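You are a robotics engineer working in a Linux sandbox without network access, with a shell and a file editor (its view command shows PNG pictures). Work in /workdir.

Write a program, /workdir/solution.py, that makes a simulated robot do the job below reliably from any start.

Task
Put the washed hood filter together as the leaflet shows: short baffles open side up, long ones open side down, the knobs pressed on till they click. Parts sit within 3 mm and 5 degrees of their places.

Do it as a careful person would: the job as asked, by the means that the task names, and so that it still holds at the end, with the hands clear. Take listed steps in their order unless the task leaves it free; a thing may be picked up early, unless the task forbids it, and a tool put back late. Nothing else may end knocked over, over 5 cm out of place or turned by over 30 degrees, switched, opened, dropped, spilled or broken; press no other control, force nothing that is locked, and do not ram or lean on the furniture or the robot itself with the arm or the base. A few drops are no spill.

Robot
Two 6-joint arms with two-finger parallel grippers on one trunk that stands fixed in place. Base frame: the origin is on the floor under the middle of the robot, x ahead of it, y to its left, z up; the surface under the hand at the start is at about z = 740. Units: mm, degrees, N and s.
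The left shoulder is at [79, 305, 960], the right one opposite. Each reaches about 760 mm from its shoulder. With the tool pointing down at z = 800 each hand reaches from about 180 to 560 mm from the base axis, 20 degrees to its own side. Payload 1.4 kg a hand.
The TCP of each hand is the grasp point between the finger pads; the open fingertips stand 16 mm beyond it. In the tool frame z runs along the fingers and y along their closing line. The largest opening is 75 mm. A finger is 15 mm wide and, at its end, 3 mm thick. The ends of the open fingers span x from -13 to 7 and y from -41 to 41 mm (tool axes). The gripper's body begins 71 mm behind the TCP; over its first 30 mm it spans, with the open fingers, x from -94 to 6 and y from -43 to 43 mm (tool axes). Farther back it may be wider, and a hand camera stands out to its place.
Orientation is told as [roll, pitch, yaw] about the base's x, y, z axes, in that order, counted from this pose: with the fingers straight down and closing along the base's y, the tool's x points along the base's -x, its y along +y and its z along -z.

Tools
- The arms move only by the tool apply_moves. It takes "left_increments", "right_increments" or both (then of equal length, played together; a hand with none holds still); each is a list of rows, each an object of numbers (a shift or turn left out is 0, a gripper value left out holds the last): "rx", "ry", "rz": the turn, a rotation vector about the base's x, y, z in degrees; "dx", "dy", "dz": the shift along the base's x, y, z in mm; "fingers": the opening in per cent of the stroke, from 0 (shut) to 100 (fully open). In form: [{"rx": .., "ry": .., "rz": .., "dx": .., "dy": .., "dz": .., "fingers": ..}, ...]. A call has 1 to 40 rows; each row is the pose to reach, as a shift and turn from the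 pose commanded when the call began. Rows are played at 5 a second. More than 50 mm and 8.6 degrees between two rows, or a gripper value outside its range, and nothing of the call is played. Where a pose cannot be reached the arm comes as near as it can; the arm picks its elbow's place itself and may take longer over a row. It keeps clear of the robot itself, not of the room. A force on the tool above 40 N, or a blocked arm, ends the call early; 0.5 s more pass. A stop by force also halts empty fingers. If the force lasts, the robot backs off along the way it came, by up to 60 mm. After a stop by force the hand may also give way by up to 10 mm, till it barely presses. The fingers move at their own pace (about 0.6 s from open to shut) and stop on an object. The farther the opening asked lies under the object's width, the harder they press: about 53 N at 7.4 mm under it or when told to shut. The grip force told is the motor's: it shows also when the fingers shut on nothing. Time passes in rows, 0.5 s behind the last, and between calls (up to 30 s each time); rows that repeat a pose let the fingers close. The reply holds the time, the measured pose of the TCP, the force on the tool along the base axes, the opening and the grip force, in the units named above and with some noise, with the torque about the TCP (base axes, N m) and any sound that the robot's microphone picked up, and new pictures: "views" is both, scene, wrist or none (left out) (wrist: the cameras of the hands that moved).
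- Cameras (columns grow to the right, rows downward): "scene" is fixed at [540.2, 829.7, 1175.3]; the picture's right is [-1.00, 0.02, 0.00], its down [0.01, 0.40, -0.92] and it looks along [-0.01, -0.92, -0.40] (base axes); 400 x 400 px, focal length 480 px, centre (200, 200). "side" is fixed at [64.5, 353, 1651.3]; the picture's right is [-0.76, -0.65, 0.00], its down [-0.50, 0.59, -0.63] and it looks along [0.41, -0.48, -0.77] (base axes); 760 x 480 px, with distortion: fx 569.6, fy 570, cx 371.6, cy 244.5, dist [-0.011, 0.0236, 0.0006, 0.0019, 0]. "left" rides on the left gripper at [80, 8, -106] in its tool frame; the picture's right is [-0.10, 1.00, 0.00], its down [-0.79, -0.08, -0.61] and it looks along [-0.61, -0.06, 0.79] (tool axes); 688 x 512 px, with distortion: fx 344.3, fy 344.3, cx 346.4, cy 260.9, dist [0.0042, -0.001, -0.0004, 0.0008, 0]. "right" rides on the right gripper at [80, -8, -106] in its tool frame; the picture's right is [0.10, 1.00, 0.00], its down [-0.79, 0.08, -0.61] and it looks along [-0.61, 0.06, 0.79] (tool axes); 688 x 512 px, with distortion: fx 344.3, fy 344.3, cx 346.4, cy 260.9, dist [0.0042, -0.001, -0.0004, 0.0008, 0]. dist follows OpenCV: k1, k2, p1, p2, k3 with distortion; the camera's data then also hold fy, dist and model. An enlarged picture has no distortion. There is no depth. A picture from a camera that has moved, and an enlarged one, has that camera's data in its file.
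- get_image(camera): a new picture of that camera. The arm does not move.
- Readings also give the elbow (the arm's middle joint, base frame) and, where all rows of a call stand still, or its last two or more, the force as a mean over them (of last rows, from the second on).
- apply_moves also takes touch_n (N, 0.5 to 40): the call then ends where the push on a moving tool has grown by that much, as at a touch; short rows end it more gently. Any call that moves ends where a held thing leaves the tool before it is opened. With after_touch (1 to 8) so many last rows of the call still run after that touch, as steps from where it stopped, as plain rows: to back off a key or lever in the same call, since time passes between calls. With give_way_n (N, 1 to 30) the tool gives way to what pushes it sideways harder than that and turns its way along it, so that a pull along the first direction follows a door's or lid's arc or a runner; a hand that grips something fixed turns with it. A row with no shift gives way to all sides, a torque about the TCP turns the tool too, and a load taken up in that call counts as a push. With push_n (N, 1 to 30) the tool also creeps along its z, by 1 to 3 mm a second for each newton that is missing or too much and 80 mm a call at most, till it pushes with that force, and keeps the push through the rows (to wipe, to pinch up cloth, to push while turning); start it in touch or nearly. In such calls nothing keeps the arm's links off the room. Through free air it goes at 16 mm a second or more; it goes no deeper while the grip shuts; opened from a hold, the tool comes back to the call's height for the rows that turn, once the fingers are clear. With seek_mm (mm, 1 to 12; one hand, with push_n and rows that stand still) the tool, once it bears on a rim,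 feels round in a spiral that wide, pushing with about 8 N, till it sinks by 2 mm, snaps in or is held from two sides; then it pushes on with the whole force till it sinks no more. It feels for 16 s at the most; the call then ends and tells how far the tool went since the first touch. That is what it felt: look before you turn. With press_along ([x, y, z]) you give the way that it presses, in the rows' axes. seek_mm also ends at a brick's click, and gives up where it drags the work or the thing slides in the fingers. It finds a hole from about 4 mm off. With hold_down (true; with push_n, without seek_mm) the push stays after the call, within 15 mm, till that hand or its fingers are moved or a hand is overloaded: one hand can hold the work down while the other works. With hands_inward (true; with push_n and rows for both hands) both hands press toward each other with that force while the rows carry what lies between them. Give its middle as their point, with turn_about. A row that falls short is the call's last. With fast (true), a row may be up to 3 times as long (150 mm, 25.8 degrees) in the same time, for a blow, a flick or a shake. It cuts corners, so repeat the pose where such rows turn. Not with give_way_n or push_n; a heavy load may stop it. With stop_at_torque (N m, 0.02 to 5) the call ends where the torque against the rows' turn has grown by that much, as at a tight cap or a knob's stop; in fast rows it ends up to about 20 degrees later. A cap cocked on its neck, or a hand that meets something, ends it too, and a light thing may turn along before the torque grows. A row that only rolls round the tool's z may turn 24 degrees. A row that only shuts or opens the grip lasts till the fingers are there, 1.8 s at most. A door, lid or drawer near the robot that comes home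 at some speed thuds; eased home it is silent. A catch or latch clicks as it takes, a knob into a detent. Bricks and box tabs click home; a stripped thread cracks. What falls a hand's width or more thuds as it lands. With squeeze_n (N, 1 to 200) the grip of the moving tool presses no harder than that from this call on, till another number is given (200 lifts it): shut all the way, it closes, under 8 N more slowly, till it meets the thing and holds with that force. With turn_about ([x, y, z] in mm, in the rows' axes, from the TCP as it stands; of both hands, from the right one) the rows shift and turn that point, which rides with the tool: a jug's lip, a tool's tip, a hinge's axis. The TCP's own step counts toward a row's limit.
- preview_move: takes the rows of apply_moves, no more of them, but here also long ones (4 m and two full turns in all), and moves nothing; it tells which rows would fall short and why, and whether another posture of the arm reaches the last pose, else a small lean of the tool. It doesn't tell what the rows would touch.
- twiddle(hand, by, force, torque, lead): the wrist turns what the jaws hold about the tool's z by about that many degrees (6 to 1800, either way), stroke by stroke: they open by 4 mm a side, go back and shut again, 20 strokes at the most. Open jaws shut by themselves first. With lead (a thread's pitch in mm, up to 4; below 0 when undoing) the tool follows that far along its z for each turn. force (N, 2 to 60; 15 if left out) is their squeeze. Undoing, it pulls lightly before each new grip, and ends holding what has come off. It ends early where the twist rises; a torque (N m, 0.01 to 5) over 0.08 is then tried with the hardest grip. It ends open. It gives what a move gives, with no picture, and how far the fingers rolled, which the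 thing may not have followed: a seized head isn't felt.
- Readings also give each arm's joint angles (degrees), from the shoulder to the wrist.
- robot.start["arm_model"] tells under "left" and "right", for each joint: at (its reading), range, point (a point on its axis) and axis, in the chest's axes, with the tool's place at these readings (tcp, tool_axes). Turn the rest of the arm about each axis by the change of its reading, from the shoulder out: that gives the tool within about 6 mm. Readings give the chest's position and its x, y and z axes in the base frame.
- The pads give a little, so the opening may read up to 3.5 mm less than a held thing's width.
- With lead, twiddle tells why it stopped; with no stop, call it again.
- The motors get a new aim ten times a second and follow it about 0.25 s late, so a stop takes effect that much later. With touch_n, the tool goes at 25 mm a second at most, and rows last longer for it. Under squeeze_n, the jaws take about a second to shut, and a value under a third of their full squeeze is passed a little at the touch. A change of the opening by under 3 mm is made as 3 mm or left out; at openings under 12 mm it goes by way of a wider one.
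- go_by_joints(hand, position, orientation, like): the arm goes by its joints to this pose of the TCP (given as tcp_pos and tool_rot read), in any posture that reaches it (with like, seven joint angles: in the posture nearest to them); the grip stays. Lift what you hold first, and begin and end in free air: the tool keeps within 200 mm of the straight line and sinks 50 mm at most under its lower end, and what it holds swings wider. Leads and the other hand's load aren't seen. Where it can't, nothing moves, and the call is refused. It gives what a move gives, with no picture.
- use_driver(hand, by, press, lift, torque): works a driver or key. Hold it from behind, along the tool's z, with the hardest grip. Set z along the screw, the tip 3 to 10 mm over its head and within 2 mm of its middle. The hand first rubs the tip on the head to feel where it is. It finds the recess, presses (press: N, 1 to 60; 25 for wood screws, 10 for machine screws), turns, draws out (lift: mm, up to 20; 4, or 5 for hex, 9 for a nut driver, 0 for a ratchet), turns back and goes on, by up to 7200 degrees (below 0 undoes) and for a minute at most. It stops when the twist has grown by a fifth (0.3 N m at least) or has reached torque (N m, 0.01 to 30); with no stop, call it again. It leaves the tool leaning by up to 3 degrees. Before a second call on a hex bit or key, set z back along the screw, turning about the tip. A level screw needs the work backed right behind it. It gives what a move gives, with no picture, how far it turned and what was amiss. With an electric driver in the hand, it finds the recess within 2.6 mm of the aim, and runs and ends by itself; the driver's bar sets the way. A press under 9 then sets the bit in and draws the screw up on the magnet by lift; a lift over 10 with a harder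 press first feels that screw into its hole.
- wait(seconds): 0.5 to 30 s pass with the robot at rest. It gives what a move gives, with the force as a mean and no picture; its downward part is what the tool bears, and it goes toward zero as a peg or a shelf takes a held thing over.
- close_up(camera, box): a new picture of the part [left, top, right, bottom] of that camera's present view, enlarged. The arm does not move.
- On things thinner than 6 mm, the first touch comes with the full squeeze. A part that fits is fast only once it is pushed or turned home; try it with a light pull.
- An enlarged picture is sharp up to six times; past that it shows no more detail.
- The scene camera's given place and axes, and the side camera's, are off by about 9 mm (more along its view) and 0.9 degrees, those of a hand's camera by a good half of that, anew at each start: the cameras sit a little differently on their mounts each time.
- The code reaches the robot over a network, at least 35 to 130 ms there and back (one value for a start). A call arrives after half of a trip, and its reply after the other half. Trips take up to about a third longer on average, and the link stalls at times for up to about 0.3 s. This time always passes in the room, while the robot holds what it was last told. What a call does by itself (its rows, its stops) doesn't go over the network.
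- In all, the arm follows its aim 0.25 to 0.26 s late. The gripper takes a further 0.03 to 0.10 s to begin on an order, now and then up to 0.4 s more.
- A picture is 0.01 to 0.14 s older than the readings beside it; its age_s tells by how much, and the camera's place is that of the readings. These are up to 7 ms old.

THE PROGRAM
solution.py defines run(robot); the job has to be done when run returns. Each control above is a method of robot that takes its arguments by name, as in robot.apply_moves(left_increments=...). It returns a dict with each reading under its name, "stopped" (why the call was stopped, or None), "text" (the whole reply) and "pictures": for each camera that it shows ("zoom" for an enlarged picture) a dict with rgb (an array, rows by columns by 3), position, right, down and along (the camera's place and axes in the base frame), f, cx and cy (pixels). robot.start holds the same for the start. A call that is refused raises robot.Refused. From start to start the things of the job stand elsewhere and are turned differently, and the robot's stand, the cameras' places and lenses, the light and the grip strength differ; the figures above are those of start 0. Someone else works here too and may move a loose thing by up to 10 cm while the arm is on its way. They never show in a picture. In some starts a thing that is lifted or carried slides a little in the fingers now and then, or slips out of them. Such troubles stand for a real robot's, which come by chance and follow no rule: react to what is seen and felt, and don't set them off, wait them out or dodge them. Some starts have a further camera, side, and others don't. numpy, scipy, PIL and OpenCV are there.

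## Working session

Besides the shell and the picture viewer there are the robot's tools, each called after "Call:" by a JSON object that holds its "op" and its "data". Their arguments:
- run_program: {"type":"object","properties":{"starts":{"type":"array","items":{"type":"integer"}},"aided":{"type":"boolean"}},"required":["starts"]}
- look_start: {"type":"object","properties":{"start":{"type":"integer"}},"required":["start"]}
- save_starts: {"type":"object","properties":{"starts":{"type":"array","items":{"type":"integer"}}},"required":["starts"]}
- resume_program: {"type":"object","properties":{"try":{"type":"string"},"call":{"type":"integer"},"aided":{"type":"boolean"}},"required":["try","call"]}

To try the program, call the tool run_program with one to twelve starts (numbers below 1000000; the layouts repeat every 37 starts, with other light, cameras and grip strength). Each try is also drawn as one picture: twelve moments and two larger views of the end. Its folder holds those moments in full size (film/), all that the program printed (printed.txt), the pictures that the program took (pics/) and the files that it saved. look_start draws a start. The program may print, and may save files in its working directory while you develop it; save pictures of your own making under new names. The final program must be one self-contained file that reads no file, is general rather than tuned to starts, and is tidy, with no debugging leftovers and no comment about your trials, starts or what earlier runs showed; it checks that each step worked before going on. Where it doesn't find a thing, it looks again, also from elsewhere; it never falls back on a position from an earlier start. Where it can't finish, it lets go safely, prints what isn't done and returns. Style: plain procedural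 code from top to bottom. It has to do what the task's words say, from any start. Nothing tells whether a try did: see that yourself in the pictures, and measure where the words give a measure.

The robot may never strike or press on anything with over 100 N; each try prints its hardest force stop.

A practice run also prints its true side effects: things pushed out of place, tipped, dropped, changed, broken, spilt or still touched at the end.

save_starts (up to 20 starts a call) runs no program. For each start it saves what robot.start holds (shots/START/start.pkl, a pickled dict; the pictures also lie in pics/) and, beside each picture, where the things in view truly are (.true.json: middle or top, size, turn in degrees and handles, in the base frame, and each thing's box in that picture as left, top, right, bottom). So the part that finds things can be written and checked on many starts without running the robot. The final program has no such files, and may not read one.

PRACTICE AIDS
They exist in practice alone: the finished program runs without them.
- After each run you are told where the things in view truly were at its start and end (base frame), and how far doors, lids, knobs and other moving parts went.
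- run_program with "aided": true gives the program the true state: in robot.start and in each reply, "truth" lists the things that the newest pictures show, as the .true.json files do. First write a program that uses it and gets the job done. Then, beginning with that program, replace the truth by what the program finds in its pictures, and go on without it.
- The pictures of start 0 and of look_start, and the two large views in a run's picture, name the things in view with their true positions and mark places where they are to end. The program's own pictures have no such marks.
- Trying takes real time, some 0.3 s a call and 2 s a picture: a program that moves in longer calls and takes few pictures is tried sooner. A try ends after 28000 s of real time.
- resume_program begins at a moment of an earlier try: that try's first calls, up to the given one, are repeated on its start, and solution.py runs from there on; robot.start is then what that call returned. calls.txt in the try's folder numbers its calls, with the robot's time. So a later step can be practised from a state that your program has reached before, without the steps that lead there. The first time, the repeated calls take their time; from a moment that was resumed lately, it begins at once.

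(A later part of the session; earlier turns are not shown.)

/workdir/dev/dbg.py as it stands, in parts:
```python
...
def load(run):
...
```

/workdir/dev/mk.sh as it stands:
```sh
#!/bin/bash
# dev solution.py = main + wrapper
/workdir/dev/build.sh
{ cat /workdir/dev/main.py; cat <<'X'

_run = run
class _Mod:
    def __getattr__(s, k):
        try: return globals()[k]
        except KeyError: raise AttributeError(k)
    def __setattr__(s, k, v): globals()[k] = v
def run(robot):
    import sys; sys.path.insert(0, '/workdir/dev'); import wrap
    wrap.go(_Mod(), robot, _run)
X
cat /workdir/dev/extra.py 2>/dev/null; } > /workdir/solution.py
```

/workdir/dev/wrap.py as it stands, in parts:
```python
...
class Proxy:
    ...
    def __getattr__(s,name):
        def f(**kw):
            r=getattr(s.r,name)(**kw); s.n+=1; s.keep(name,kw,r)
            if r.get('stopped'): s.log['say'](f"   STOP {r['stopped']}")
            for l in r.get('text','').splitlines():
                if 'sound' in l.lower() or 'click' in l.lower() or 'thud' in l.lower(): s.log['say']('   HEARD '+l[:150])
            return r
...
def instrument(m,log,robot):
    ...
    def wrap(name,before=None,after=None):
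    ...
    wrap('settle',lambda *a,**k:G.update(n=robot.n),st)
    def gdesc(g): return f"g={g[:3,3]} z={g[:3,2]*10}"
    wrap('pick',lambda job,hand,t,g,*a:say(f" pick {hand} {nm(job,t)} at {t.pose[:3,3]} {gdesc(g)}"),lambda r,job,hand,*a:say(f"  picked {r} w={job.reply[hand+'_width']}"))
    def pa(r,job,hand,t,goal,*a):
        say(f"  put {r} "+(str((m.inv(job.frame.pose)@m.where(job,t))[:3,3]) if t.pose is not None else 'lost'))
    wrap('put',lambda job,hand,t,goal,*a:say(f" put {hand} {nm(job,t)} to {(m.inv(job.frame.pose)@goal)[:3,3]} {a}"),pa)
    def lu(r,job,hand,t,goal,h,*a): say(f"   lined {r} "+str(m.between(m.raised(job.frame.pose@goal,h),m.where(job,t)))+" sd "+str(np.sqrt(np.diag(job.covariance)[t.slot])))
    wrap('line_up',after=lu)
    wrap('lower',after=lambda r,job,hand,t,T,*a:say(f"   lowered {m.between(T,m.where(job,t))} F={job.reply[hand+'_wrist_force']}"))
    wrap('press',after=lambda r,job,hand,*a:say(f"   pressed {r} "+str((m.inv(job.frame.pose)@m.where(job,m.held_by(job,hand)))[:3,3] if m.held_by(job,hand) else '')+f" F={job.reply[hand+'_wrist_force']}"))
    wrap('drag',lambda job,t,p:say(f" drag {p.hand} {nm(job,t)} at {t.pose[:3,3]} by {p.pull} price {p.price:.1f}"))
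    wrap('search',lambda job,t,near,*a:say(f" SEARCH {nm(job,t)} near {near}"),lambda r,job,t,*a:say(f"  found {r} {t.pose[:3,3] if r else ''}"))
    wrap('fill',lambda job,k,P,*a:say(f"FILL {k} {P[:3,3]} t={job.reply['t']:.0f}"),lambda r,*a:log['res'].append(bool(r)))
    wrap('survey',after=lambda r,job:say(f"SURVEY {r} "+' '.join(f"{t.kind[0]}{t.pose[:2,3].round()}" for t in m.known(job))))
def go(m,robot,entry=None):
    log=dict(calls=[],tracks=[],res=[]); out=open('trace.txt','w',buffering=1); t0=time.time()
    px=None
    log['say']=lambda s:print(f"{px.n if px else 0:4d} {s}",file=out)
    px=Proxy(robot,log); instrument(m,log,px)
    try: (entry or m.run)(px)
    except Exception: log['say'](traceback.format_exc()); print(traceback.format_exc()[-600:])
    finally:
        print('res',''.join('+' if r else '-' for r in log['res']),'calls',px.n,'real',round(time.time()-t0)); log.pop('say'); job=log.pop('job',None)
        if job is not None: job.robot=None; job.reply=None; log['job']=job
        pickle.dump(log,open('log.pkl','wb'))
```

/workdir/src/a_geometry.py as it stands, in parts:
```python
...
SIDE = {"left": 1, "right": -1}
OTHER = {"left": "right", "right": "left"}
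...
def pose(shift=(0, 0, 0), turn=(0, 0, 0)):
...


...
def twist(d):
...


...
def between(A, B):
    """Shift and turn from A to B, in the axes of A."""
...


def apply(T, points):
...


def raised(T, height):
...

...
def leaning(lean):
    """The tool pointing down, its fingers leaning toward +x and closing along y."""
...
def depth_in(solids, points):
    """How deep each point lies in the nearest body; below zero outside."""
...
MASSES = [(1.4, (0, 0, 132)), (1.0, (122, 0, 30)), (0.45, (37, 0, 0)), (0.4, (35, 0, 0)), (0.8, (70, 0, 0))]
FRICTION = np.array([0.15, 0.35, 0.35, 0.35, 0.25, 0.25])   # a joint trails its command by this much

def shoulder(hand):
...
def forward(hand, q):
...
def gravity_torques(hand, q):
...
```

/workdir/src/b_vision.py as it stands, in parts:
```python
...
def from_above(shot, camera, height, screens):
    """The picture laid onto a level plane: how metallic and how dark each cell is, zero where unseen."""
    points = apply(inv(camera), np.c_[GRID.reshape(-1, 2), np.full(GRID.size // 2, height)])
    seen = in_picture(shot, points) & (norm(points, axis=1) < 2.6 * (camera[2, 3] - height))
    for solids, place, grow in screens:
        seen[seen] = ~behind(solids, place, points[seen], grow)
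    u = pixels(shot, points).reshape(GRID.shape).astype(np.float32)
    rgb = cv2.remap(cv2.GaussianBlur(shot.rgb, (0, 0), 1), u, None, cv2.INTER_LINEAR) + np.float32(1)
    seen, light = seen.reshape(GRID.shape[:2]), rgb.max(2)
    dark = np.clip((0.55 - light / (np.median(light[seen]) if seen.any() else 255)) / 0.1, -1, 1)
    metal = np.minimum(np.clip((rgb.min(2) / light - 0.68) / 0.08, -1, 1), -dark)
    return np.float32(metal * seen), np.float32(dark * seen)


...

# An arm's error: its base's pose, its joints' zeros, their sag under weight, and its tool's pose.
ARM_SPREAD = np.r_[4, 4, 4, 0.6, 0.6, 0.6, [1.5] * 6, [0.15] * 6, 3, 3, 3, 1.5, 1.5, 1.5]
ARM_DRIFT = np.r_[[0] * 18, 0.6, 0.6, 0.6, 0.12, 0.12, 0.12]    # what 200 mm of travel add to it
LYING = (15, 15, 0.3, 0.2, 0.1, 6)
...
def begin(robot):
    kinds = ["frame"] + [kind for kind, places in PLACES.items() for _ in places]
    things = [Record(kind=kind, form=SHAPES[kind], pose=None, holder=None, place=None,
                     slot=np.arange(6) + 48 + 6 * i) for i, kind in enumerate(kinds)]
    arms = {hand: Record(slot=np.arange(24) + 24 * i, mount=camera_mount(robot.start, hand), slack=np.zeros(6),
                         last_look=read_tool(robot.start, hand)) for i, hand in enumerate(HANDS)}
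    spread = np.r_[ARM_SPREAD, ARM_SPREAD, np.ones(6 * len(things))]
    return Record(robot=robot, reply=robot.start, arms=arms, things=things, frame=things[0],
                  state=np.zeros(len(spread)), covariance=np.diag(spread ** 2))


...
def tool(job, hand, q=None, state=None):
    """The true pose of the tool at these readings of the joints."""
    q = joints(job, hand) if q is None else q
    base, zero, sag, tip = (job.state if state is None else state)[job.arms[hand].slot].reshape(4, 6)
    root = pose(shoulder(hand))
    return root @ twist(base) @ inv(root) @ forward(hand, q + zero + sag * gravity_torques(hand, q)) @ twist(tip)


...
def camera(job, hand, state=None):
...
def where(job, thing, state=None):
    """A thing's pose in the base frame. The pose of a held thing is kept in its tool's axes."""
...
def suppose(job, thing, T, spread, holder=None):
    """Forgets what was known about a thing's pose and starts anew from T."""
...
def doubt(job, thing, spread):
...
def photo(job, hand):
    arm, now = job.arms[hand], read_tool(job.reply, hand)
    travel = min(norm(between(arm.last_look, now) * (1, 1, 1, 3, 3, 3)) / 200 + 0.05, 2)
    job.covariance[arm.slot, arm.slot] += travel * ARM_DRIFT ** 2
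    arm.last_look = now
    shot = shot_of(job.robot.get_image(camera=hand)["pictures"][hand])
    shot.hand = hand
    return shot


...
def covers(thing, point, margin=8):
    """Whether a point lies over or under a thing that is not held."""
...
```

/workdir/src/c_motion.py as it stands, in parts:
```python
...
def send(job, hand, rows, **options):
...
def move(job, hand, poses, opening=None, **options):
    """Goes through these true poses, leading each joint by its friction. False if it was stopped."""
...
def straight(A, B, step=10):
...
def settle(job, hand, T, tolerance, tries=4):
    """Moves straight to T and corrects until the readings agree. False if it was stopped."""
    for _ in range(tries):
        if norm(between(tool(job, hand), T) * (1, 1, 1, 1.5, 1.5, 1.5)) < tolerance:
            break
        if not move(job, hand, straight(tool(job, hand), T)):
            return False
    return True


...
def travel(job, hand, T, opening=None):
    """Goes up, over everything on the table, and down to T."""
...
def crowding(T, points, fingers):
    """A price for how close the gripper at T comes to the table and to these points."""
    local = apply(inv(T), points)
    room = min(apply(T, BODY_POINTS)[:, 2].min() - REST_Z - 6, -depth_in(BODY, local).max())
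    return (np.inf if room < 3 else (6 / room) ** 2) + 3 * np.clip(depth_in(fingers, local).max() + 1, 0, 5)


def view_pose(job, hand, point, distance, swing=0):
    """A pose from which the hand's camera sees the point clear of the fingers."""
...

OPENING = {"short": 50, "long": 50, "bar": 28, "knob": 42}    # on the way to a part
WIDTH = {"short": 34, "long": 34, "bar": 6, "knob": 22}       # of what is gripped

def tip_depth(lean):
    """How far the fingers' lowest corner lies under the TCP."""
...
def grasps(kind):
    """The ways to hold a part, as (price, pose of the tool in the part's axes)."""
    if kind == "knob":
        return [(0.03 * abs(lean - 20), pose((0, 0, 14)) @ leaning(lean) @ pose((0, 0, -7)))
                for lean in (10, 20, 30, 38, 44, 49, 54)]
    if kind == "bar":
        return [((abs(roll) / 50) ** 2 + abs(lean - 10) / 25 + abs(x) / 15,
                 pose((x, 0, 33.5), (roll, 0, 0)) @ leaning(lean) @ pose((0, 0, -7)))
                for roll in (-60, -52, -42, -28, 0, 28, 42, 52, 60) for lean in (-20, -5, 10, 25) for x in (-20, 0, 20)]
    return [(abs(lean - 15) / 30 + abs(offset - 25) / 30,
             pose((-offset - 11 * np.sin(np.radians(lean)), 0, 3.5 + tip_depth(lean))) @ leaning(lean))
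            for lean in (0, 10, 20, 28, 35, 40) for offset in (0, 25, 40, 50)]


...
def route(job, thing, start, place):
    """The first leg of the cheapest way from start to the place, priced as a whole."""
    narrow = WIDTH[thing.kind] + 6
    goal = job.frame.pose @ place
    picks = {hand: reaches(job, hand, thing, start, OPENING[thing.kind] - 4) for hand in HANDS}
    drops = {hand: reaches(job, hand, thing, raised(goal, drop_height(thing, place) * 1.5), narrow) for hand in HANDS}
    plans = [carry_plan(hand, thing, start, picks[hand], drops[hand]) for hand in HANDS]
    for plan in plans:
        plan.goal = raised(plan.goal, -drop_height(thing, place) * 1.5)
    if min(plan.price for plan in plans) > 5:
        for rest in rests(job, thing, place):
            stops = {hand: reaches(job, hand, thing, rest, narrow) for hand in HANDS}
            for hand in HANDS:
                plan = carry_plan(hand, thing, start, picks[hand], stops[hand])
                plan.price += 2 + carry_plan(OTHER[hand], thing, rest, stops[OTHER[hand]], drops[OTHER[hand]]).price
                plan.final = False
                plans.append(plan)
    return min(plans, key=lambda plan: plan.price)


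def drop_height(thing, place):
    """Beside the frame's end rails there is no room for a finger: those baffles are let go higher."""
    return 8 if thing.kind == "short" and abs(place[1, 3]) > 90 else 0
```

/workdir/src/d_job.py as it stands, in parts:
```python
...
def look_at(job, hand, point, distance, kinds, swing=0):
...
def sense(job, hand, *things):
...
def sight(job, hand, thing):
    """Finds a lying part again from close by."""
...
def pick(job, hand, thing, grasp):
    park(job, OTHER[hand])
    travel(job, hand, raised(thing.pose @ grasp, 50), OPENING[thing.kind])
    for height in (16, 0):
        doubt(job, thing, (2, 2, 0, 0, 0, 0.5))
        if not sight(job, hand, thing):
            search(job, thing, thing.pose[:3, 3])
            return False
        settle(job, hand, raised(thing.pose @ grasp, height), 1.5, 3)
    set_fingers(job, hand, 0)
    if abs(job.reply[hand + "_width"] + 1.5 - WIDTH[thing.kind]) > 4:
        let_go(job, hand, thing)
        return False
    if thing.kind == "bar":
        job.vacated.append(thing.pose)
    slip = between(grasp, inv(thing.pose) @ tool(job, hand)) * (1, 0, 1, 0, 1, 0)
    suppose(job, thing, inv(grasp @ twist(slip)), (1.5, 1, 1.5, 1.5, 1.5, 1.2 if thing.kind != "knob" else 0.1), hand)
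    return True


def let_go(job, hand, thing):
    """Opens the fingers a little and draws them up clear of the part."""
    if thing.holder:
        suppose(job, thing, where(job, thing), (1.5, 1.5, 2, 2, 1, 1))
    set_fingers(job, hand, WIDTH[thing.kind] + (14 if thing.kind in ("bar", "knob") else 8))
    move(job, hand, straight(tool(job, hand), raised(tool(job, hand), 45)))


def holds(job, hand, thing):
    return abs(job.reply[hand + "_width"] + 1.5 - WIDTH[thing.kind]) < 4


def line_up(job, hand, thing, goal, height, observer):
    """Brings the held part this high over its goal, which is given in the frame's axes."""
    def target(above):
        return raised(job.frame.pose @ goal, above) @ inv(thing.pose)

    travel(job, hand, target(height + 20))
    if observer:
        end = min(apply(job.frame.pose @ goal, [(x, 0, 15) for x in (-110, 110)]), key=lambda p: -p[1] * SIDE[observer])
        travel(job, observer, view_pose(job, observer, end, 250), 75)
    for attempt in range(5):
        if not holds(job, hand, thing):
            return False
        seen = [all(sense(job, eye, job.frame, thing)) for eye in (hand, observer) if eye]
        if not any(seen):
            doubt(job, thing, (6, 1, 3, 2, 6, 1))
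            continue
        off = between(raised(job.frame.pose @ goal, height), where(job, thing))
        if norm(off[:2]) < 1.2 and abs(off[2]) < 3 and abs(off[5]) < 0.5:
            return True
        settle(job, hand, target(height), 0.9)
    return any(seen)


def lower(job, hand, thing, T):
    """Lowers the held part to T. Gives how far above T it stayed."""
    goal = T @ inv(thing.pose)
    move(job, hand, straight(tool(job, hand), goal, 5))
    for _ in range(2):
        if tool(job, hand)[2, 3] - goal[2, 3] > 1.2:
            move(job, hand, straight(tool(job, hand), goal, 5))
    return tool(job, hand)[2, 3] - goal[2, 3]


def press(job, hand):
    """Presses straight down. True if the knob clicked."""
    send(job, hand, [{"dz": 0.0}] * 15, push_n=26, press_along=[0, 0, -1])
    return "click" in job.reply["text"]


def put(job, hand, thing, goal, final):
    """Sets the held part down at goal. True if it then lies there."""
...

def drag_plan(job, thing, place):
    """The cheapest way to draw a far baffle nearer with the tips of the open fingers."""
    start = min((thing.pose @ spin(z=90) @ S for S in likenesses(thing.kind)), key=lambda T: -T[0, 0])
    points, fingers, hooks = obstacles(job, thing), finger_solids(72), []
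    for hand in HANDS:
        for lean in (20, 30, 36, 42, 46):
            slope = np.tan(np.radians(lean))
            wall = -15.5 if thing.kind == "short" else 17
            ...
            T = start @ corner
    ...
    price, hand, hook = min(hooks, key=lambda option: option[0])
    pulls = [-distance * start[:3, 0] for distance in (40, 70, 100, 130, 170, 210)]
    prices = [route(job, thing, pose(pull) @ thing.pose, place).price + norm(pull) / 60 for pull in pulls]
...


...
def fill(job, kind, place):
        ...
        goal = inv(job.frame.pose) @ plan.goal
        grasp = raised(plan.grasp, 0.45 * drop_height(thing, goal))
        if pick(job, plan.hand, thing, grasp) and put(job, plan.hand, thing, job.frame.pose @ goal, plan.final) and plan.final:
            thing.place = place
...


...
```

```bash
cd /workdir; : > dev/extra.py; python - <<'E'
import re
def sub(f,a,b,n=1):
    s=open(f).read(); assert s.count(a)>=1,(f,a); open(f,'w').write(s.replace(a,b)); 
A,B,C,D=['src/'+x for x in('a_geometry.py','b_vision.py','c_motion.py','d_job.py')]
sub(A,"[0.15, 0.35, 0.35, 0.35, 0.25, 0.25]","[0.1, 0.38, 0.15, 0.1, 0.17, 0.16]")
sub(B,'''# An arm's error: its base's pose, its joints' zeros, their sag under weight, and its tool's pose.
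ARM_SPREAD = np.r_[4, 4, 4, 0.6, 0.6, 0.6, [1.5] * 6, [0.15] * 6, 3, 3, 3, 1.5, 1.5, 1.5]
ARM_DRIFT = np.r_[[0] * 18, 0.6, 0.6, 0.6, 0.12, 0.12, 0.12]    # what 200 mm of travel add to it''',
'''# An arm's error: its base's pose, its joints' zeros, their sag and play under weight, and its tool's pose.
ARM_SPREAD = np.r_[4, 4, 4, 0.6, 0.6, 0.6, [1.5] * 6, [0.15] * 6, [0.2] * 6, 3, 3, 3, 1.5, 1.5, 1.5]
ARM_DRIFT = np.r_[[0] * 24, 0.5, 0.5, 0.5, 0.1, 0.1, 0.1]    # what 200 mm of travel add to it
ARM_RATTLE = 0.12 * (np.arange(30) == 6)                     # no weight takes up the first joint's play''')
sub(B,"np.arange(6) + 48 + 6 * i","np.arange(6) + 60 + 6 * i")
sub(B,"np.arange(24) + 24 * i","np.arange(30) + 30 * i")
sub(B,'''    base, zero, sag, tip = (job.state if state is None else state)[job.arms[hand].slot].reshape(4, 6)
    root = pose(shoulder(hand))
    return root @ twist(base) @ inv(root) @ forward(hand, q + zero + sag * gravity_torques(hand, q)) @ twist(tip)''',
'''    base, zero, sag, play, tip = (job.state if state is None else state)[job.arms[hand].slot].reshape(5, 6)
    root, torques = pose(shoulder(hand)), gravity_torques(hand, q)
    q = q + zero + sag * torques + play * np.tanh(torques / 0.1)
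    return root @ twist(base) @ inv(root) @ forward(hand, q) @ twist(tip)''')
sub(B,"+= travel * ARM_DRIFT ** 2","+= travel * ARM_DRIFT ** 2 + ARM_RATTLE ** 2")
sub(B,"< 2.6 * (camera[2, 3] - height))","< 2.0 * (camera[2, 3] - height))")
sub(C,'''        if norm(between(tool(job, hand), T) * (1, 1, 1, 1.5, 1.5, 1.5)) < tolerance:
            break
        if not move(job, hand, straight(tool(job, hand), T)):''','''        off = between(T, tool(job, hand))
        size = norm(off * (1, 1, 1, 1.5, 1.5, 1.5))
        if size < tolerance:
            break
        if not move(job, hand, straight(tool(job, hand), T @ twist(off * min(0.4, 0.7 / size)))):''')
sub(C,'''OPENING = {"short": 50, "long": 50, "bar": 28, "knob": 42}    # on the way to a part
WIDTH = {"short": 34, "long": 34, "bar": 6, "knob": 22}       # of what is gripped''',
'''OPENING = {"short": 22, "long": 50, "bar": 28, "knob": 42}    # on the way to a part
WIDTH = {"short": 1.4, "long": 33.2, "bar": 5.6, "knob": 22}  # of what is gripped
RELEASE = {"short": 13, "long": 41, "bar": 20, "knob": 36}''')
sub(C,'''             pose((-offset - 11 * np.sin(np.radians(lean)), 0, 3.5 + tip_depth(lean))) @ leaning(lean))
            for lean in (0, 10, 20, 28, 35, 40) for offset in (0, 25, 40, 50)]''',
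'''             pose((-offset - 11 * np.sin(np.radians(lean)), wall, 4 + tip_depth(lean))) @ leaning(lean))
            for lean in (0, 10, 20, 28, 35, 40) for offset in (0, 25, 40, 50)
            for wall in ((-16.2, 16.2) if kind == "short" else (0,))]''')
sub(C,'''    narrow = WIDTH[thing.kind] + 6''','''    narrow = RELEASE[thing.kind]''')
sub(C,"raised(goal, drop_height(thing, place) * 1.5), narrow","goal, narrow")
sub(C,'''    for plan in plans:
        plan.goal = raised(plan.goal, -drop_height(thing, place) * 1.5)
''','')
s=open(C).read(); open(C,'w').write(s[:s.index('\n\ndef drop_height')])
sub(C,"3 * np.clip(depth_in(fingers, local).max() + 1, 0, 5)","6 * np.clip(depth_in(fingers, local).max() + 1, 0, 5)")
sub(D,'''    if abs(job.reply[hand + "_width"] + 1.5 - WIDTH[thing.kind]) > 4:
        let_go''','''    if not holds(job, hand, thing):
        let_go''')
sub(D,'''WIDTH[thing.kind] + (14 if thing.kind in ("bar", "knob") else 8))''','RELEASE[thing.kind])')
sub(D,'''+ 1.5 - WIDTH[thing.kind]) < 4''','''+ 1 - WIDTH[thing.kind]) < 3.5''')
s=open(D).read()
a=s.index('def line_up'); b=s.index('def drag_plan')
s=s[:a]+'''def line_up(job, hand, thing, goal, height, observer):
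    """Brings the held part this high over its goal, which is given in the frame's axes."""
    for _ in range(5):
        if not holds(job, hand, thing):
            return False
        seen = [all(sense(job, eye, job.frame, thing)) for eye in (hand, observer) if eye]
        if not any(seen):
            doubt(job, thing, (6, 1, 3, 2, 6, 1))
            continue
        target = raised(job.frame.pose @ goal, height)
        off = between(target, where(job, thing))
        if norm(off[:2]) < 1.2 and abs(off[2]) < 3 and abs(off[5]) < 0.5:
            return True
        settle(job, hand, target @ inv(thing.pose), 0.9, 3)
    return any(seen)


def lower(job, hand, thing, T):
    """Lowers the held part to T. True if it got there."""
    goal = T @ inv(thing.pose)
    move(job, hand, straight(tool(job, hand), goal, 5))
    if 1.2 < tool(job, hand)[2, 3] - goal[2, 3] < 4:
        move(job, hand, [raised(tool(job, hand), goal[2, 3] - tool(job, hand)[2, 3])])
    return tool(job, hand)[2, 3] - goal[2, 3] < 2.5


def press(job, hand):
    """Presses straight down. True if the knob clicked."""
    send(job, hand, [{"dz": 0.0}] * 15, push_n=26, press_along=[0, 0, -1], seek_mm=3)
    return "click" in job.reply["text"]


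def put(job, hand, thing, goal, final):
    """Sets the held part down at goal. True if it then lies there."""
    goal = inv(job.frame.pose) @ goal
    inside = covers(job.frame, (job.frame.pose @ goal)[:3, 3])
    height = ({"bar": 42, "knob": 42}.get(thing.kind, 26) - goal[2, 3]) if inside else 12
    observer = OTHER[hand] if thing.kind == "bar" else None
    travel(job, hand, raised(job.frame.pose @ goal, height + 12) @ inv(thing.pose))
    if observer:
        end = min(apply(job.frame.pose @ goal, [(x, 0, 15) for x in (-110, 110)]), key=lambda p: -p[1] * SIDE[observer])
        travel(job, observer, view_pose(job, observer, end, 250), 75)
    clicked = False
    for _ in range(4):
        if not line_up(job, hand, thing, goal, height, observer) and not holds(job, hand, thing):
            search(job, thing, where(job, thing)[:3, 3])
            return False
        if thing.kind == "knob" and final:
            lower(job, hand, thing, raised(job.frame.pose @ goal, 8))
            clicked = press(job, hand)
            if clicked:
                break
        elif lower(job, hand, thing, job.frame.pose @ goal):
            break
        move(job, hand, straight(tool(job, hand), raised(job.frame.pose @ goal, height) @ inv(thing.pose)))
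        doubt(job, thing, (1, 0.3, 1, 1, 2, 0.5))
    let_go(job, hand, thing)
    suppose(job, thing, job.frame.pose @ goal, (2, 2, 2, 2, 1.5, 1 if thing.kind != "knob" else 0.1))
    doubt(job, job.frame, (0.5, 0.5, 0, 0, 0, 0.2))
    if not sight(job, hand, thing):
        search(job, thing, thing.pose[:3, 3])
        return False
    off = between(job.frame.pose @ goal, thing.pose)
    return (np.abs(off) < (2.7, 2.7, 2.5, 7, 2.5, 3)).all() and (clicked or thing.kind != "knob" or not final)


'''+s[b:]
s=s.replace('''        grasp = raised(plan.grasp, 0.45 * drop_height(thing, goal))
''','').replace("pick(job, plan.hand, thing, grasp)","pick(job, plan.hand, thing, plan.grasp)")
s=s.replace("(40, 70, 100, 130, 170, 210)","(40, 70, 100, 130)")
open(D,'w').write(s)
W='dev/wrap.py'
sub(W,"r=getattr(s.r,name)(**kw); s.n+=1","t0=time.time(); r=getattr(s.r,name)(**kw); s.log.setdefault('dt',[]).append((name,time.time()-t0,r.get('t'))); s.n+=1")
sub(W,"round(time.time()-t0));","round(time.time()-t0),'in calls',round(sum(d[1] for d in log.get('dt',[]))),'cpu',round(time.process_time()));")
sub(W,'''f"   lowered {m.between''','''f"   lowered {r} {m.between''')
E
cat > dev/extra.py <<'E'
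_search=search
def search(job,thing,near):
    job.searches=getattr(job,'searches',0)+1
    if job.searches>4: raise SystemError('too many searches')
    thing.pose = thing.holder = thing.place = None
    points = [(x, y) for x in (330, 460, 590) for y in range(-480, 560, 170)]
    for point in [near[:2]] + sorted(points, key=lambda p: norm(p - near[:2]))[:2]:
        look_at(job, "left" if point[1] > 0 else "right", point, 300, [thing.kind])
        if thing.pose is not None:
            return True
    return False
E
dev/mk.sh; cd dev; python t3.py 3 2 4 6 8 10
```

```text
3  |  L2 L1 L1 L1 d40L1 |  R4L1 R3 R2 d70R2 |  L1 L1 |  R3L1 R1 R1 R0 12
2  |  L1 L1 L1 L1 d40L1 |  R4L1 R5 R8 d100R2 |  L1 L1 |  R3L1 R2 R1 R0 12
4  |  L4R1 L2 L2 L2 d70L1 |  R1 R1 R1 d70R1 |  R1 R1 |  R3L1 R1 R1 R0 14
6  |  L1 L1 L1 L1 L1 |  R4L1 R2 R1 R2 |  L1 L1 |  R3L1 R1 R1 R0 10
8  |  L2 L1 L1 L1 d40L1 |  R5L1 R3 R3 d70R2 |  L1 L1 |  R3L1 R1 R2 R0 12
10  |  L1 L1 L1 L1 d70L1 |  R4L1 R3 R2 R3 |  L1 L1 |  L1 L1 R1 R0 9
```

Call:
{"op": "run_program", "data": {"starts": [3,6,10,2], "aided": true}}

```text
start 3: the program ran to its end; ended at 465 s after 404 calls; force stops 0; side effects: none; picture: runs/008_start3/film.png
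truly, at the start (base frame, mm): filter frame middle [562.0, 50.0, 763.0], turned -90.0 degrees; short baffle middle [363.0, 388.0, 750.0], turned 3.0 degrees; short baffle middle [426.0, 394.0, 750.0], turned 1.0 degrees; short baffle middle [489.0, 391.0, 750.0], turned 3.0 degrees; short baffle middle [552.0, 397.0, 750.0], turned 1.0 degrees; short baffle middle [615.0, 395.0, 750.0], turned 3.0 degrees; long baffle middle [446.0, -302.0, 750.0], turned -14.0 degrees; long baffle middle [508.0, -313.0, 750.0], turned -12.0 degrees; long baffle middle [569.0, -331.0, 750.0], turned -14.0 degrees; long baffle middle [631.0, -342.0, 750.0], turned -12.0 degrees; clamp bar middle [357.0, 83.0, 762.0], turned -90.0 degrees; clamp bar middle [405.0, 83.0, 762.0], turned -90.0 degrees; black snap knob middle [404.0, -206.0, 754.0], turned -103.0 degrees; black snap knob middle [392.0, -259.0, 754.0], turned -103.0 degrees; black snap knob middle [379.0, -311.0, 754.0], turned -103.0 degrees; black snap knob middle [367.0, -364.0, 754.0], turned -103.0 degrees
truly, at the end (base frame, mm): filter frame middle [563.0, 50.0, 763.0], turned -90.0 degrees; short baffle middle [562.0, -55.0, 754.0], turned -90.0 degrees; short baffle middle [563.0, -2.0, 754.0], turned -90.0 degrees; short baffle middle [563.0, 50.0, 754.0], turned -91.0 degrees; short baffle middle [562.0, 102.0, 754.0], turned -90.0 degrees; short baffle middle [564.0, 153.0, 754.0], turned -90.0 degrees; long baffle middle [446.0, -302.0, 750.0], turned -14.0 degrees; long baffle middle [508.0, -313.0, 750.0], turned -12.0 degrees; long baffle middle [569.0, -331.0, 750.0], turned -14.0 degrees; long baffle middle [631.0, -342.0, 750.0], turned -12.0 degrees; clamp bar middle [357.0, 83.0, 762.0], turned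 -90.0 degrees; clamp bar middle [405.0, 83.0, 762.0], turned -90.0 degrees; black snap knob middle [404.0, -206.0, 754.0], turned -103.0 degrees; black snap knob middle [392.0, -259.0, 754.0], turned -103.0 degrees; black snap knob middle [379.0, -311.0, 754.0], turned -103.0 degrees; black snap knob middle [367.0, -364.0, 754.0], turned -103.0 degrees
Not done: short [  0.  104.1   3.5]
res ++++- calls 404 real 982 in calls 909 cpu 70

start 6: the program ran to its end; ended at 235 s after 157 calls; force stops 0; side effects: none; picture: runs/008_start6/film.png
truly, at the start (base frame, mm): filter frame middle [531.0, 44.0, 763.0], turned -87.0 degrees; short baffle middle [336.0, 425.0, 750.0], turned -5.0 degrees; short baffle middle [400.0, 422.0, 750.0], turned -7.0 degrees; short baffle middle [462.0, 411.0, 750.0], turned -5.0 degrees; short baffle middle [525.0, 409.0, 750.0], turned -7.0 degrees; short baffle middle [587.0, 398.0, 750.0], turned -5.0 degrees; long baffle middle [370.0, -307.0, 750.0], turned -4.0 degrees; long baffle middle [433.0, -306.0, 750.0], turned -2.0 degrees; long baffle middle [496.0, -313.0, 750.0], turned -4.0 degrees; long baffle middle [559.0, -312.0, 750.0], turned -2.0 degrees; clamp bar middle [317.0, 57.0, 762.0], turned -89.0 degrees; clamp bar middle [365.0, 58.0, 762.0], turned -89.0 degrees; black snap knob middle [311.0, -221.0, 754.0], turned -93.0 degrees; black snap knob middle [308.0, -275.0, 754.0], turned -93.0 degrees; black snap knob middle [306.0, -329.0, 754.0], turned -93.0 degrees; black snap knob middle [303.0, -383.0, 754.0], turned -93.0 degrees
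truly, at the end (base frame, mm): filter frame middle [531.0, 44.0, 763.0], turned -87.0 degrees; short baffle middle [536.0, -60.0, 754.0], turned -87.0 degrees; short baffle middle [534.0, -8.0, 754.0], turned -87.0 degrees; short baffle middle [462.0, 411.0, 750.0], turned -5.0 degrees; short baffle middle [531.0, 43.0, 754.0], turned -87.0 degrees; short baffle middle [529.0, 95.0, 754.0], turned -87.0 degrees; long baffle middle [370.0, -307.0, 750.0], turned -4.0 degrees; long baffle middle [433.0, -306.0, 750.0], turned -2.0 degrees; long baffle middle [504.0, -312.0, 750.0], turned -4.0 degrees; long baffle middle [559.0, -312.0, 750.0], turned -2.0 degrees; clamp bar middle [317.0, 57.0, 762.0], turned -89.0 degrees; clamp bar middle [365.0, 58.0, 762.0], turned -89.0 degrees; black snap knob middle [311.0, -221.0, 754.0], turned -93.0 degrees; black snap knob middle [308.0, -275.0, 754.0], turned -93.0 degrees; black snap knob middle [306.0, -329.0, 754.0], turned -93.0 degrees; black snap knob middle [304.0, -383.0, 754.0], turned -93.0 degrees
Not done: short [  0.  104.1   3.5]
res ++++- calls 157 real 426 in calls 391 cpu 35

start 10: the program ran to its end; ended at 610 s after 477 calls; force stops 0; side effects: none; picture: runs/008_start10/film.png
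truly, at the start (base frame, mm): filter frame middle [548.0, 40.0, 763.0], turned -91.0 degrees; short baffle middle [378.0, 388.0, 750.0], turned 1.0 degrees; short baffle middle [441.0, 392.0, 750.0], turned -1.0 degrees; short baffle middle [504.0, 388.0, 750.0], turned 1.0 degrees; short baffle middle [567.0, 392.0, 750.0], turned -1.0 degrees; short baffle middle [630.0, 388.0, 750.0], turned 1.0 degrees; long baffle middle [381.0, -295.0, 750.0], turned 0.0 degrees; long baffle middle [444.0, -290.0, 750.0], turned 2.0 degrees; long baffle middle [507.0, -293.0, 750.0], turned 0.0 degrees; long baffle middle [570.0, -288.0, 750.0], turned 2.0 degrees; clamp bar middle [299.0, 59.0, 762.0], turned -94.0 degrees; clamp bar middle [347.0, 55.0, 762.0], turned -94.0 degrees; black snap knob middle [316.0, -213.0, 754.0], turned -89.0 degrees; black snap knob middle [317.0, -267.0, 754.0], turned -89.0 degrees; black snap knob middle [318.0, -321.0, 754.0], turned -89.0 degrees; black snap knob middle [319.0, -375.0, 754.0], turned -89.0 degrees
truly, at the end (base frame, mm): filter frame middle [548.0, 40.0, 763.0], turned -91.0 degrees; short baffle middle [546.0, -65.0, 754.0], turned -91.0 degrees; short baffle middle [547.0, -12.0, 754.0], turned -92.0 degrees; short baffle middle [548.0, 40.0, 754.0], turned -91.0 degrees; short baffle middle [550.0, 92.0, 754.0], turned -91.0 degrees; short baffle middle [550.0, 144.0, 754.0], turned -91.0 degrees; long baffle middle [551.0, 117.0, 760.0], turned 88.0 degrees; long baffle middle [550.0, 66.0, 760.0], turned 89.0 degrees; long baffle middle [548.0, 14.0, 760.0], turned 89.0 degrees; long baffle middle [547.0, -38.0, 760.0], turned 89.0 degrees; clamp bar middle [299.0, 59.0, 762.0], turned -94.0 degrees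; clamp bar middle [637.0, 38.0, 785.0], turned -91.0 degrees; black snap knob middle [316.0, -213.0, 754.0], turned -89.0 degrees; black snap knob middle [317.0, -267.0, 754.0], turned -89.0 degrees; black snap knob middle [318.0, -321.0, 754.0], turned -89.0 degrees; black snap knob middle [319.0, -375.0, 754.0], turned -89.0 degrees
Not done: bar [-88.7   0.   22.7]
res ++++++++++- calls 477 real 1280 in calls 1202 cpu 76

start 2: the program ran to its end; ended at 188 s after 122 calls; force stops 0; side effects: none; picture: runs/008_start2/film.png
truly, at the start (base frame, mm): filter frame middle [538.0, 91.0, 763.0], turned -91.0 degrees; short baffle middle [341.0, 449.0, 750.0], turned 4.0 degrees; short baffle middle [403.0, 456.0, 750.0], turned 2.0 degrees; short baffle middle [466.0, 454.0, 750.0], turned 4.0 degrees; short baffle middle [529.0, 461.0, 750.0], turned 2.0 degrees; short baffle middle [592.0, 460.0, 750.0], turned 4.0 degrees; long baffle middle [453.0, -269.0, 750.0], turned -3.0 degrees; long baffle middle [516.0, -267.0, 750.0], turned -1.0 degrees; long baffle middle [579.0, -274.0, 750.0], turned -3.0 degrees; long baffle middle [642.0, -272.0, 750.0], turned -1.0 degrees; clamp bar middle [308.0, 133.0, 762.0], turned -89.0 degrees; clamp bar middle [356.0, 134.0, 762.0], turned -89.0 degrees; black snap knob middle [393.0, -183.0, 754.0], turned -92.0 degrees; black snap knob middle [391.0, -237.0, 754.0], turned -92.0 degrees; black snap knob middle [389.0, -291.0, 754.0], turned -92.0 degrees; black snap knob middle [387.0, -345.0, 754.0], turned -92.0 degrees
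truly, at the end (base frame, mm): filter frame middle [538.0, 91.0, 763.0], turned -91.0 degrees; short baffle middle [536.0, -13.0, 754.0], turned -91.0 degrees; short baffle middle [537.0, 39.0, 754.0], turned -91.0 degrees; short baffle middle [466.0, 454.0, 750.0], turned 4.0 degrees; short baffle middle [539.0, 90.0, 754.0], turned -91.0 degrees; short baffle middle [540.0, 142.0, 754.0], turned -91.0 degrees; long baffle middle [453.0, -269.0, 750.0], turned -3.0 degrees; long baffle middle [516.0, -267.0, 750.0], turned -1.0 degrees; long baffle middle [579.0, -274.0, 750.0], turned -3.0 degrees; long baffle middle [642.0, -272.0, 750.0], turned -1.0 degrees; clamp bar middle [308.0, 133.0, 762.0], turned -89.0 degrees; clamp bar middle [356.0, 134.0, 762.0], turned -89.0 degrees; black snap knob middle [393.0, -183.0, 754.0], turned -92.0 degrees; black snap knob middle [391.0, -237.0, 754.0], turned -92.0 degrees; black snap knob middle [389.0, -291.0, 754.0], turned -92.0 degrees; black snap knob middle [387.0, -345.0, 754.0], turned -92.0 degrees
Not done: short [  0.  104.1   3.5]
res ++++- calls 122 real 350 in calls 315 cpu 30
```

```bash
cd /workdir/runs; for s in 3 6 2; do echo == $s; grep -v -e '#' -e settle 008_start$s/trace.txt | cut -c1-150 | head -62 | tail -n +1 | awk 'NR<=1 || /FILL|put [FT]|SEARCH|found|drag|STOP|HEARD|lowered False|picked/' ; done
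```

```text
== 3
  22 SURVEY True f[570.  50.] s[371. 389.] s[435. 395.] s[498. 392.] s[561. 398.] s[624. 395.] l[ 451. -301.] l[ 513. -312.] l[ 573. -331.] l[ 634. -3
  22 FILL short [   0.  -104.1    3.5] t=48
  32   picked True w=0.7
  49   put True [  -1.1 -104.3    5.3]
  49 FILL short [  0.  -52.1   3.5] t=84
  55   picked True w=0.7
  75   put True [ -0.1 -52.    5.5]
  75 FILL short [0.  0.  3.5] t=116
  83   picked True w=1.0
  96    lowered False [-0.8 -0.4  5.8  0.2  0.1  0. ] F=[-4.9, 2.3, 2.2]
 115    lowered False [-0.1 -1.   2.7 -0.1  0.2  0.1] F=[4.7, -2.6, 2.0]
 122    lowered False [ 1.3  0.9  5.2 -0.3 -0.1 -0. ] F=[-9.8, 5.5, 4.4]
 130    lowered False [ 1.3 -0.   3.6 -0.2 -0.2  0. ] F=[-3.4, 0.4, 3.1]
 134   put True [ 0.5 -0.6  3.1]
 134 FILL short [ 0.  52.1  3.5] t=177
 143   picked True w=1.0
 151    lowered False [-0.3 -0.1  3.3 -0.   0.4 -0.2] F=[2.9, -0.8, -0.3]
 159    lowered False [ 0.6  0.7  3.2 -0.   0.3  0.1] F=[-2.8, 2.0, 3.5]
 164    lowered False [ 0.3  0.8  4.6 -0.  -0.1 -0. ] F=[0.3, -0.6, 2.2]
 171    lowered False [ 0.4  0.1  4.6 -0.1 -0.1 -0. ] F=[0.3, 0.2, 1.0]
 175   put True [ 1.1 52.1  3.8]
 175 FILL short [  0.  104.1   3.5] t=223
 175  drag left short5 at [623.7 395.6 744. ] by [-69.9  -3.1  -0.2] price 5.3
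 185  SEARCH short5 near [555.3 391.4 743.8]
 187   found True [556.7 391.7 744. ]
 195   picked True w=1.0
 201    lowered False [-0.6  0.9  9.4 -0.1  0.5 -0.4] F=[-10.5, 2.7, 3.9]
 211    lowered False [0.4 0.1 9.5 0.1 0.1 0.1] F=[-0.9, 0.7, 4.4]
 218    lowered False [-0.1 -1.3  9.6 -0.4  0.   0.1] F=[-1.1, -0.3, 2.8]
 227    lowered False [ 0.6  0.6 11.1  0.1 -0.  -0.1] F=[-0.7, 0.9, 4.1]
 231   put False [ -1.6 104.6   7.2]
 239   picked True w=0.0
== 6
  22 SURVEY True f[527.  42.] s[395. 421.] s[333. 424.] s[520. 408.] s[582. 397.] s[ 491. -296.] l[ 364. -308.] l[ 427. -307.] l[ 553. -313.] b[312.  
  22 FILL short [   0.  -104.1    3.5] t=48
  30   picked True w=0.7
  41    lowered False [ 7.8 -6.5 15.5 -1.1 -1.9  0.4] F=[-2.5, 2.3, 1.5]
  49    lowered False [ 0.1 -0.8  3.4 -0.1 -0.3  0.2] F=[-1.4, 0.2, 1.5]
  56    lowered False [ 6.8 -4.3 15.6 -0.9 -1.9  0.2] F=[2.7, -2.8, 2.1]
  71   put True [   0.1 -104.1    3.8]
  71 FILL short [  0.  -52.1   3.5] t=104
  77   picked True w=1.0
  87   put True [  0.1 -51.9   4.4]
  87 FILL short [0.  0.  3.5] t=128
  96   picked True w=0.0
 106  SEARCH short5 near [526.6  41.9 747.4]
 113   found False 
 113   put False lost
 120   picked True w=1.0
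 133   put True [-0.1 -0.1  4.4]
 133 FILL short [ 0.  52.1  3.5] t=200
 141   picked True w=1.0
 151   put True [ 0.2 52.   4.4]
 151 FILL short [  0.  104.1   3.5] t=226
 151  SEARCH short5 near [526.7  42.2 744. ]
 157   found False 
== 2
  22 SURVEY True f[531.  88.] s[332. 446.] s[395. 453.] s[585. 458.] s[521. 459.] l[ 446. -271.] l[ 509. -270.] l[ 572. -276.] l[ 634. -275.] b[348. 1
  22 FILL short [   0.  -104.1    3.5] t=48
  29   picked True w=1.1
  36    lowered False [-9.2  6.1 16.2  1.3  2.1 -0.1] F=[0.9, -0.9, 3.2]
  39    lowered False [-3.5  2.8 13.2  0.2  1.  -0.2] F=[-6.5, 4.9, 7.0]
  62   put True [   0.7 -103.6    3.9]
  62 FILL short [  0.  -52.1   3.5] t=95
  68   picked True w=1.1
  78   put True [  0.  -51.9   4.6]
  78 FILL short [0.  0.  3.5] t=120
  85   picked True w=1.1
  95   put True [ 0.9 -1.1  3.7]
  95 FILL short [ 0.  52.1  3.5] t=144
  99  SEARCH short3 near [584.1 459.  744. ]
 101   found True [525.8 468.8 744. ]
 101   picked False w=74.8
 108   picked True w=1.1
 116   put True [ 0.3 51.2  3.6]
 116 FILL short [  0.  104.1   3.5] t=180
 116  SEARCH short5 near [531.5  87.8 743.9]
 122   found False 
```

```bash
cd /workdir/runs; tail -n 30 008_start6/trace.txt | cut -c1-150; echo; grep -n 'FILL' 008_start10/trace.txt
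```

```text
 128      #88 l short3* ok 0.68 [-0.2  0.   0.2 -0.3 -0.   0. ]
 128    lined True [ 0.3 -0.9  0.3 -0.2 -0.1  0.1] sd [0.5 0.2 0.5 0.3 0.3 0.1]
 130    lowered True [-0.2  0.8  1.7  0.1 -0.1 -0.1] F=[-2.5, 2.5, 1.9]
 133      #89 l frame0 ok 0.71 [ 0.8  0.8  0.7 -0.  -0.1  0.1]
 133      #90 l short3 ok 0.79 [ 0.  -0.1  1.1  0.2 -0.3 -0.2]
 133   put True [-0.1 -0.1  4.4]
 133 FILL short [ 0.  52.1  3.5] t=200
 133  pick left short4 at [582.  396.1 744. ] g=[-28.8  16.2  21.3] z=[ 3.4 -0.  -9.4]
 135      #92 l short4 ok 0.76 [ 1.2 -0.5 -2.  -0.6 -0.3  0.2]
 137     settle n=2 [ 0.5 -0.  -0.9]
 138      #94 l short4 ok 0.71 [ 1.3 -0.4 -0.5 -0.6 -0.1  0. ]
 140     settle n=2 [-0.2  0.1 -0.2]
 141   picked True w=1.0
 141  put left short4 to [-0.  52.1  3.5] (True,)
 143      #95 l frame0 ok 0.68 [-1.3 -1.2  0.2  0.1  0.  -0.1]
 143      #96 l short4* ok 0.71 [-0.4  0.4  0.9 -2.5  0.5 -0.2]
 145     settle n=2 [-0.3 -0.  -0.4]
 146      #97 l frame0 ok 0.66 [ 0.3  0.2  0.5 -0.   0.   0. ]
 146      #98 l short4* ok 0.69 [-0.4 -0.   0.4 -0.3 -0.1 -0. ]
 146    lined True [-0.9 -0.3 -0.7 -0.2  0.3 -0.1] sd [0.6 0.2 0.6 0.4 0.4 0.2]
 148    lowered True [ 0.3 -0.5  1.8  0.1 -0.2 -0.1] F=[-0.2, -0.9, 2.1]
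 151      #99 l frame0 ok 0.69 [ 0.3  0.7  0.7  0.  -0.1  0.1]
 151      #100 l short4 ok 0.80 [ 0.3 -0.   1.   0.8 -0.2 -0. ]
 151   put True [ 0.2 52.   4.4]
 151 FILL short [  0.  104.1   3.5] t=226
 151  SEARCH short5 near [526.7  42.2 744. ]
 153      #101 l frame0 ok 0.68 [-0.1 -0.5 -0.  -0.1  0.2 -0.1]
 155      #102 l frame0 ok 0.68 [ 1.8  2.7 -0.4  0.1 -0.1  0.3]
 157      #103 l frame0 ok 0.66 [-1.6 -2.   0.1 -0.   0.  -0.3]
 157   found False 

31:  22 FILL short [   0.  -104.1    3.5] t=50
62:  57 FILL short [  0.  -52.1   3.5] t=94
86:  84 FILL short [0.  0.  3.5] t=127
111: 108 FILL short [ 0.  52.1  3.5] t=159
132: 130 FILL short [  0.  104.1   3.5] t=188
293: 297 FILL long [ 0.  78.1  8.5] t=373
337: 344 FILL long [ 0.  26.   8.5] t=439
358: 367 FILL long [  0.  -26.    8.5] t=473
389: 399 FILL long [  0.  -78.1   8.5] t=510
413: 426 FILL bar [88.7  0.  22.7] t=543
458: 470 FILL bar [-88.7   0.   22.7] t=594
```

```bash
cd /workdir/runs; sed -n '/FILL short \[   0.  -104/,/FILL short \[  0.  -52/p' 008_start6/trace.txt | cut -c1-130 | head -36; cd ../dev; python - <<'E'
from dbg import *
L=load('008_start6')
for n in (39,40,41,42):
    name,kw,r=L['calls'][n]; print(n,name,len(kw.get('left_increments',[])),kw.get('left_increments',[{}])[-1], r.get('left_joint angles'))
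print(L['calls'][41][2]['text'][:900])
E
```

```text
  22 FILL short [   0.  -104.1    3.5] t=48
  22  pick left short2 at [332.9 423.6 744. ] g=[-31.3  16.2  20.8] z=[ 5.7  0.  -8.2]
  25      #25 l short2 ok 0.77 [ 0.6  2.7  0.4 -0.9 -0.4  0.2]
  26     settle n=1 [0.  0.2 0.9]
  27      #27 l short2 ok 0.67 [1.2 0.4 0.6 0.2 0.3 0.3]
  29     settle n=2 [ 0.6 -0.3  0.2]
  30   picked True w=0.7
  30  put left short2 to [  -0.  -104.1    3.5] (True,)
  32      #28 l frame0 ok 0.67 [1.  0.6 1.2 0.1 0.2 0.3]
  32      #29 l short2* ok 0.69 [-0.2  0.6  0.4  1.8  0.3  0.2]
  35     settle n=3 [-0.8  0.4 -1.1]
  36      #30 l frame0 ok 0.64 [ 0.7  1.3  0.4  0.  -0.   0.3]
  36      #31 l short2* ok 0.61 [ 0.1  0.2 -0.1  0.1 -0.1  0.2]
  39     settle n=3 [ 0.1  0.1 -0.4]
  40      #32 l frame0 ok 0.63 [ 0.3  0.2 -0.2 -0.1 -0.   0. ]
  40      #33 l short2* ok 0.60 [-0.4  0.1  0.3 -0.  -0.   0. ]
  40    lined True [-0.3 -0.2 -0.2 -0.2 -0.  -0.1] sd [0.6 0.2 0.3 0.2 0.2 0.2]
  41    lowered False [ 7.8 -6.5 15.5 -1.1 -1.9  0.4] F=[-2.5, 2.3, 1.5]
  43      #34 l frame0 ok 0.63 [ 0.3  0.  -0.6 -0.1 -0.   0. ]
  43      #35 l short2* ok 0.63 [-0.4 -0.1 -0.1  0.3  0.2 -0.3]
  46     settle n=3 [-0.9  0.1  0. ]
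  47      #36 l frame0 ok 0.63 [-0.3 -0.6  0.5 -0.   0.  -0.1]
  47      #37 l short2* ok 0.60 [ 0.2  0.1 -0.2 -0.   0.1  0.1]
  47    lined True [-0.7  0.6 -0.5 -0.2  0.4  0.3] sd [0.7 0.2 0.4 0.3 0.2 0.2]
  49    lowered False [ 0.1 -0.8  3.4 -0.1 -0.3  0.2] F=[-1.4, 0.2, 1.5]
  51      #38 l frame0 ok 0.64 [-0.2  0.4  0.5  0.1 -0.1 -0. ]
  51      #39 l short2* ok 0.62 [ 0.2  0.   0.1  0.4  0.  -0. ]
  54     settle n=3 [ 0.3 -0.6 -1.1]
  55      #40 l frame0 ok 0.64 [-0.3 -0.5 -0.2  0.   0.  -0. ]
  55      #41 l short2* ok 0.58 [ 0.1 -0.  -0.2 -0.1 -0.1  0. ]
  55    lined True [ 0.7 -0.1 -1.1 -0.   0.   0.1] sd [0.7 0.2 0.4 0.3 0.2 0.2]
  56    lowered False [ 6.8 -4.3 15.6 -0.9 -1.9  0.2] F=[2.7, -2.8, 2.1]
  58      #42 l frame0 ok 0.61 [ 0.  -0.1  0.  -0.1 -0.  -0.1]
  58      #43 l short2* ok 0.64 [ 0.1  0.1  0.2 -0.2 -0.1  0.1]
  61     settle n=3 [-1.7  0.4 -1. ]
  62      #44 l frame0 ok 0.63 [-0.6 -0.8  0.2  0.   0.  -0. ]
39 apply_moves 1 {'dx': 0.02543348570713988, 'dy': 0.6147634908555659, 'dz': -0.8845414242165361, 'rx': 0.1500706383148176, 'ry': 0.08657403806810175, 'rz': 0.32999816617568445} [42.1, 57.0, 0.0, 66.3, 27.6, 112.6, 38.2]
40 get_image 0 {} None
41 apply_moves 5 {'dx': -1.2756412874821876, 'dy': -0.5818852996997563, 'dz': -23.50366736775561, 'rx': 0.344481152108291, 'ry': -0.0035776880493912757, 'rz': 0.015546581197490944} [42.2, 58.6, 0.0, 65.9, 24.4, 113.5, 38.5]
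42 apply_moves 2 {'dx': -5.824182778021395, 'dy': 5.977812454533932, 'dz': 14.802985361243486, 'rx': 0.6044310520626066, 'ry': 1.7539720592522936, 'rz': -0.7100068998228173} [41.9, 57.6, 0.0, 66.0, 27.2, 112.6, 38.0]
t: 77.8
left_tcp_pos: [512.5, -55.8, 787.0]
left_tool_rot: [-3.9, -38.0, 4.2]
left_wrist_force: [-2.5, 2.3, 1.5]
left_moment: [-0.04, -0.09, -0.04]
left_width: 0.7
left_gripper_force: 56.1
left_joint angles: [42.2, 58.6, 0.0, 65.9, 24.4, 113.5, 38.5]
left_elbow: [241.9, 135.2, 1097.9]
right_tcp_pos: [304.7, -382.2, 929.9]
right_tool_rot: [0.2, -11.1, -2.6]
right_wrist_force: [1.8, -1.3, 0.9]
right_moment: [-0.01, 0.07, -0.05]
right_width: 74.9
right_gripper_force: 0.0
right_joint angles: [-18.1, -2.6, 0.0, 117.7, 54.3, 86.8, -15.2]
right_elbow: [68.0, -302.0, 1224.0]
left joints allow a turn about the tool's z of: [160.0, -80.0]
chest position: [-0.1, 0.1, 959.9]
chest axes: [[1.0, 0.0, 0.0], [0.0, 1.0, 0.0], [0.0, 0.0, 1.0]]
```

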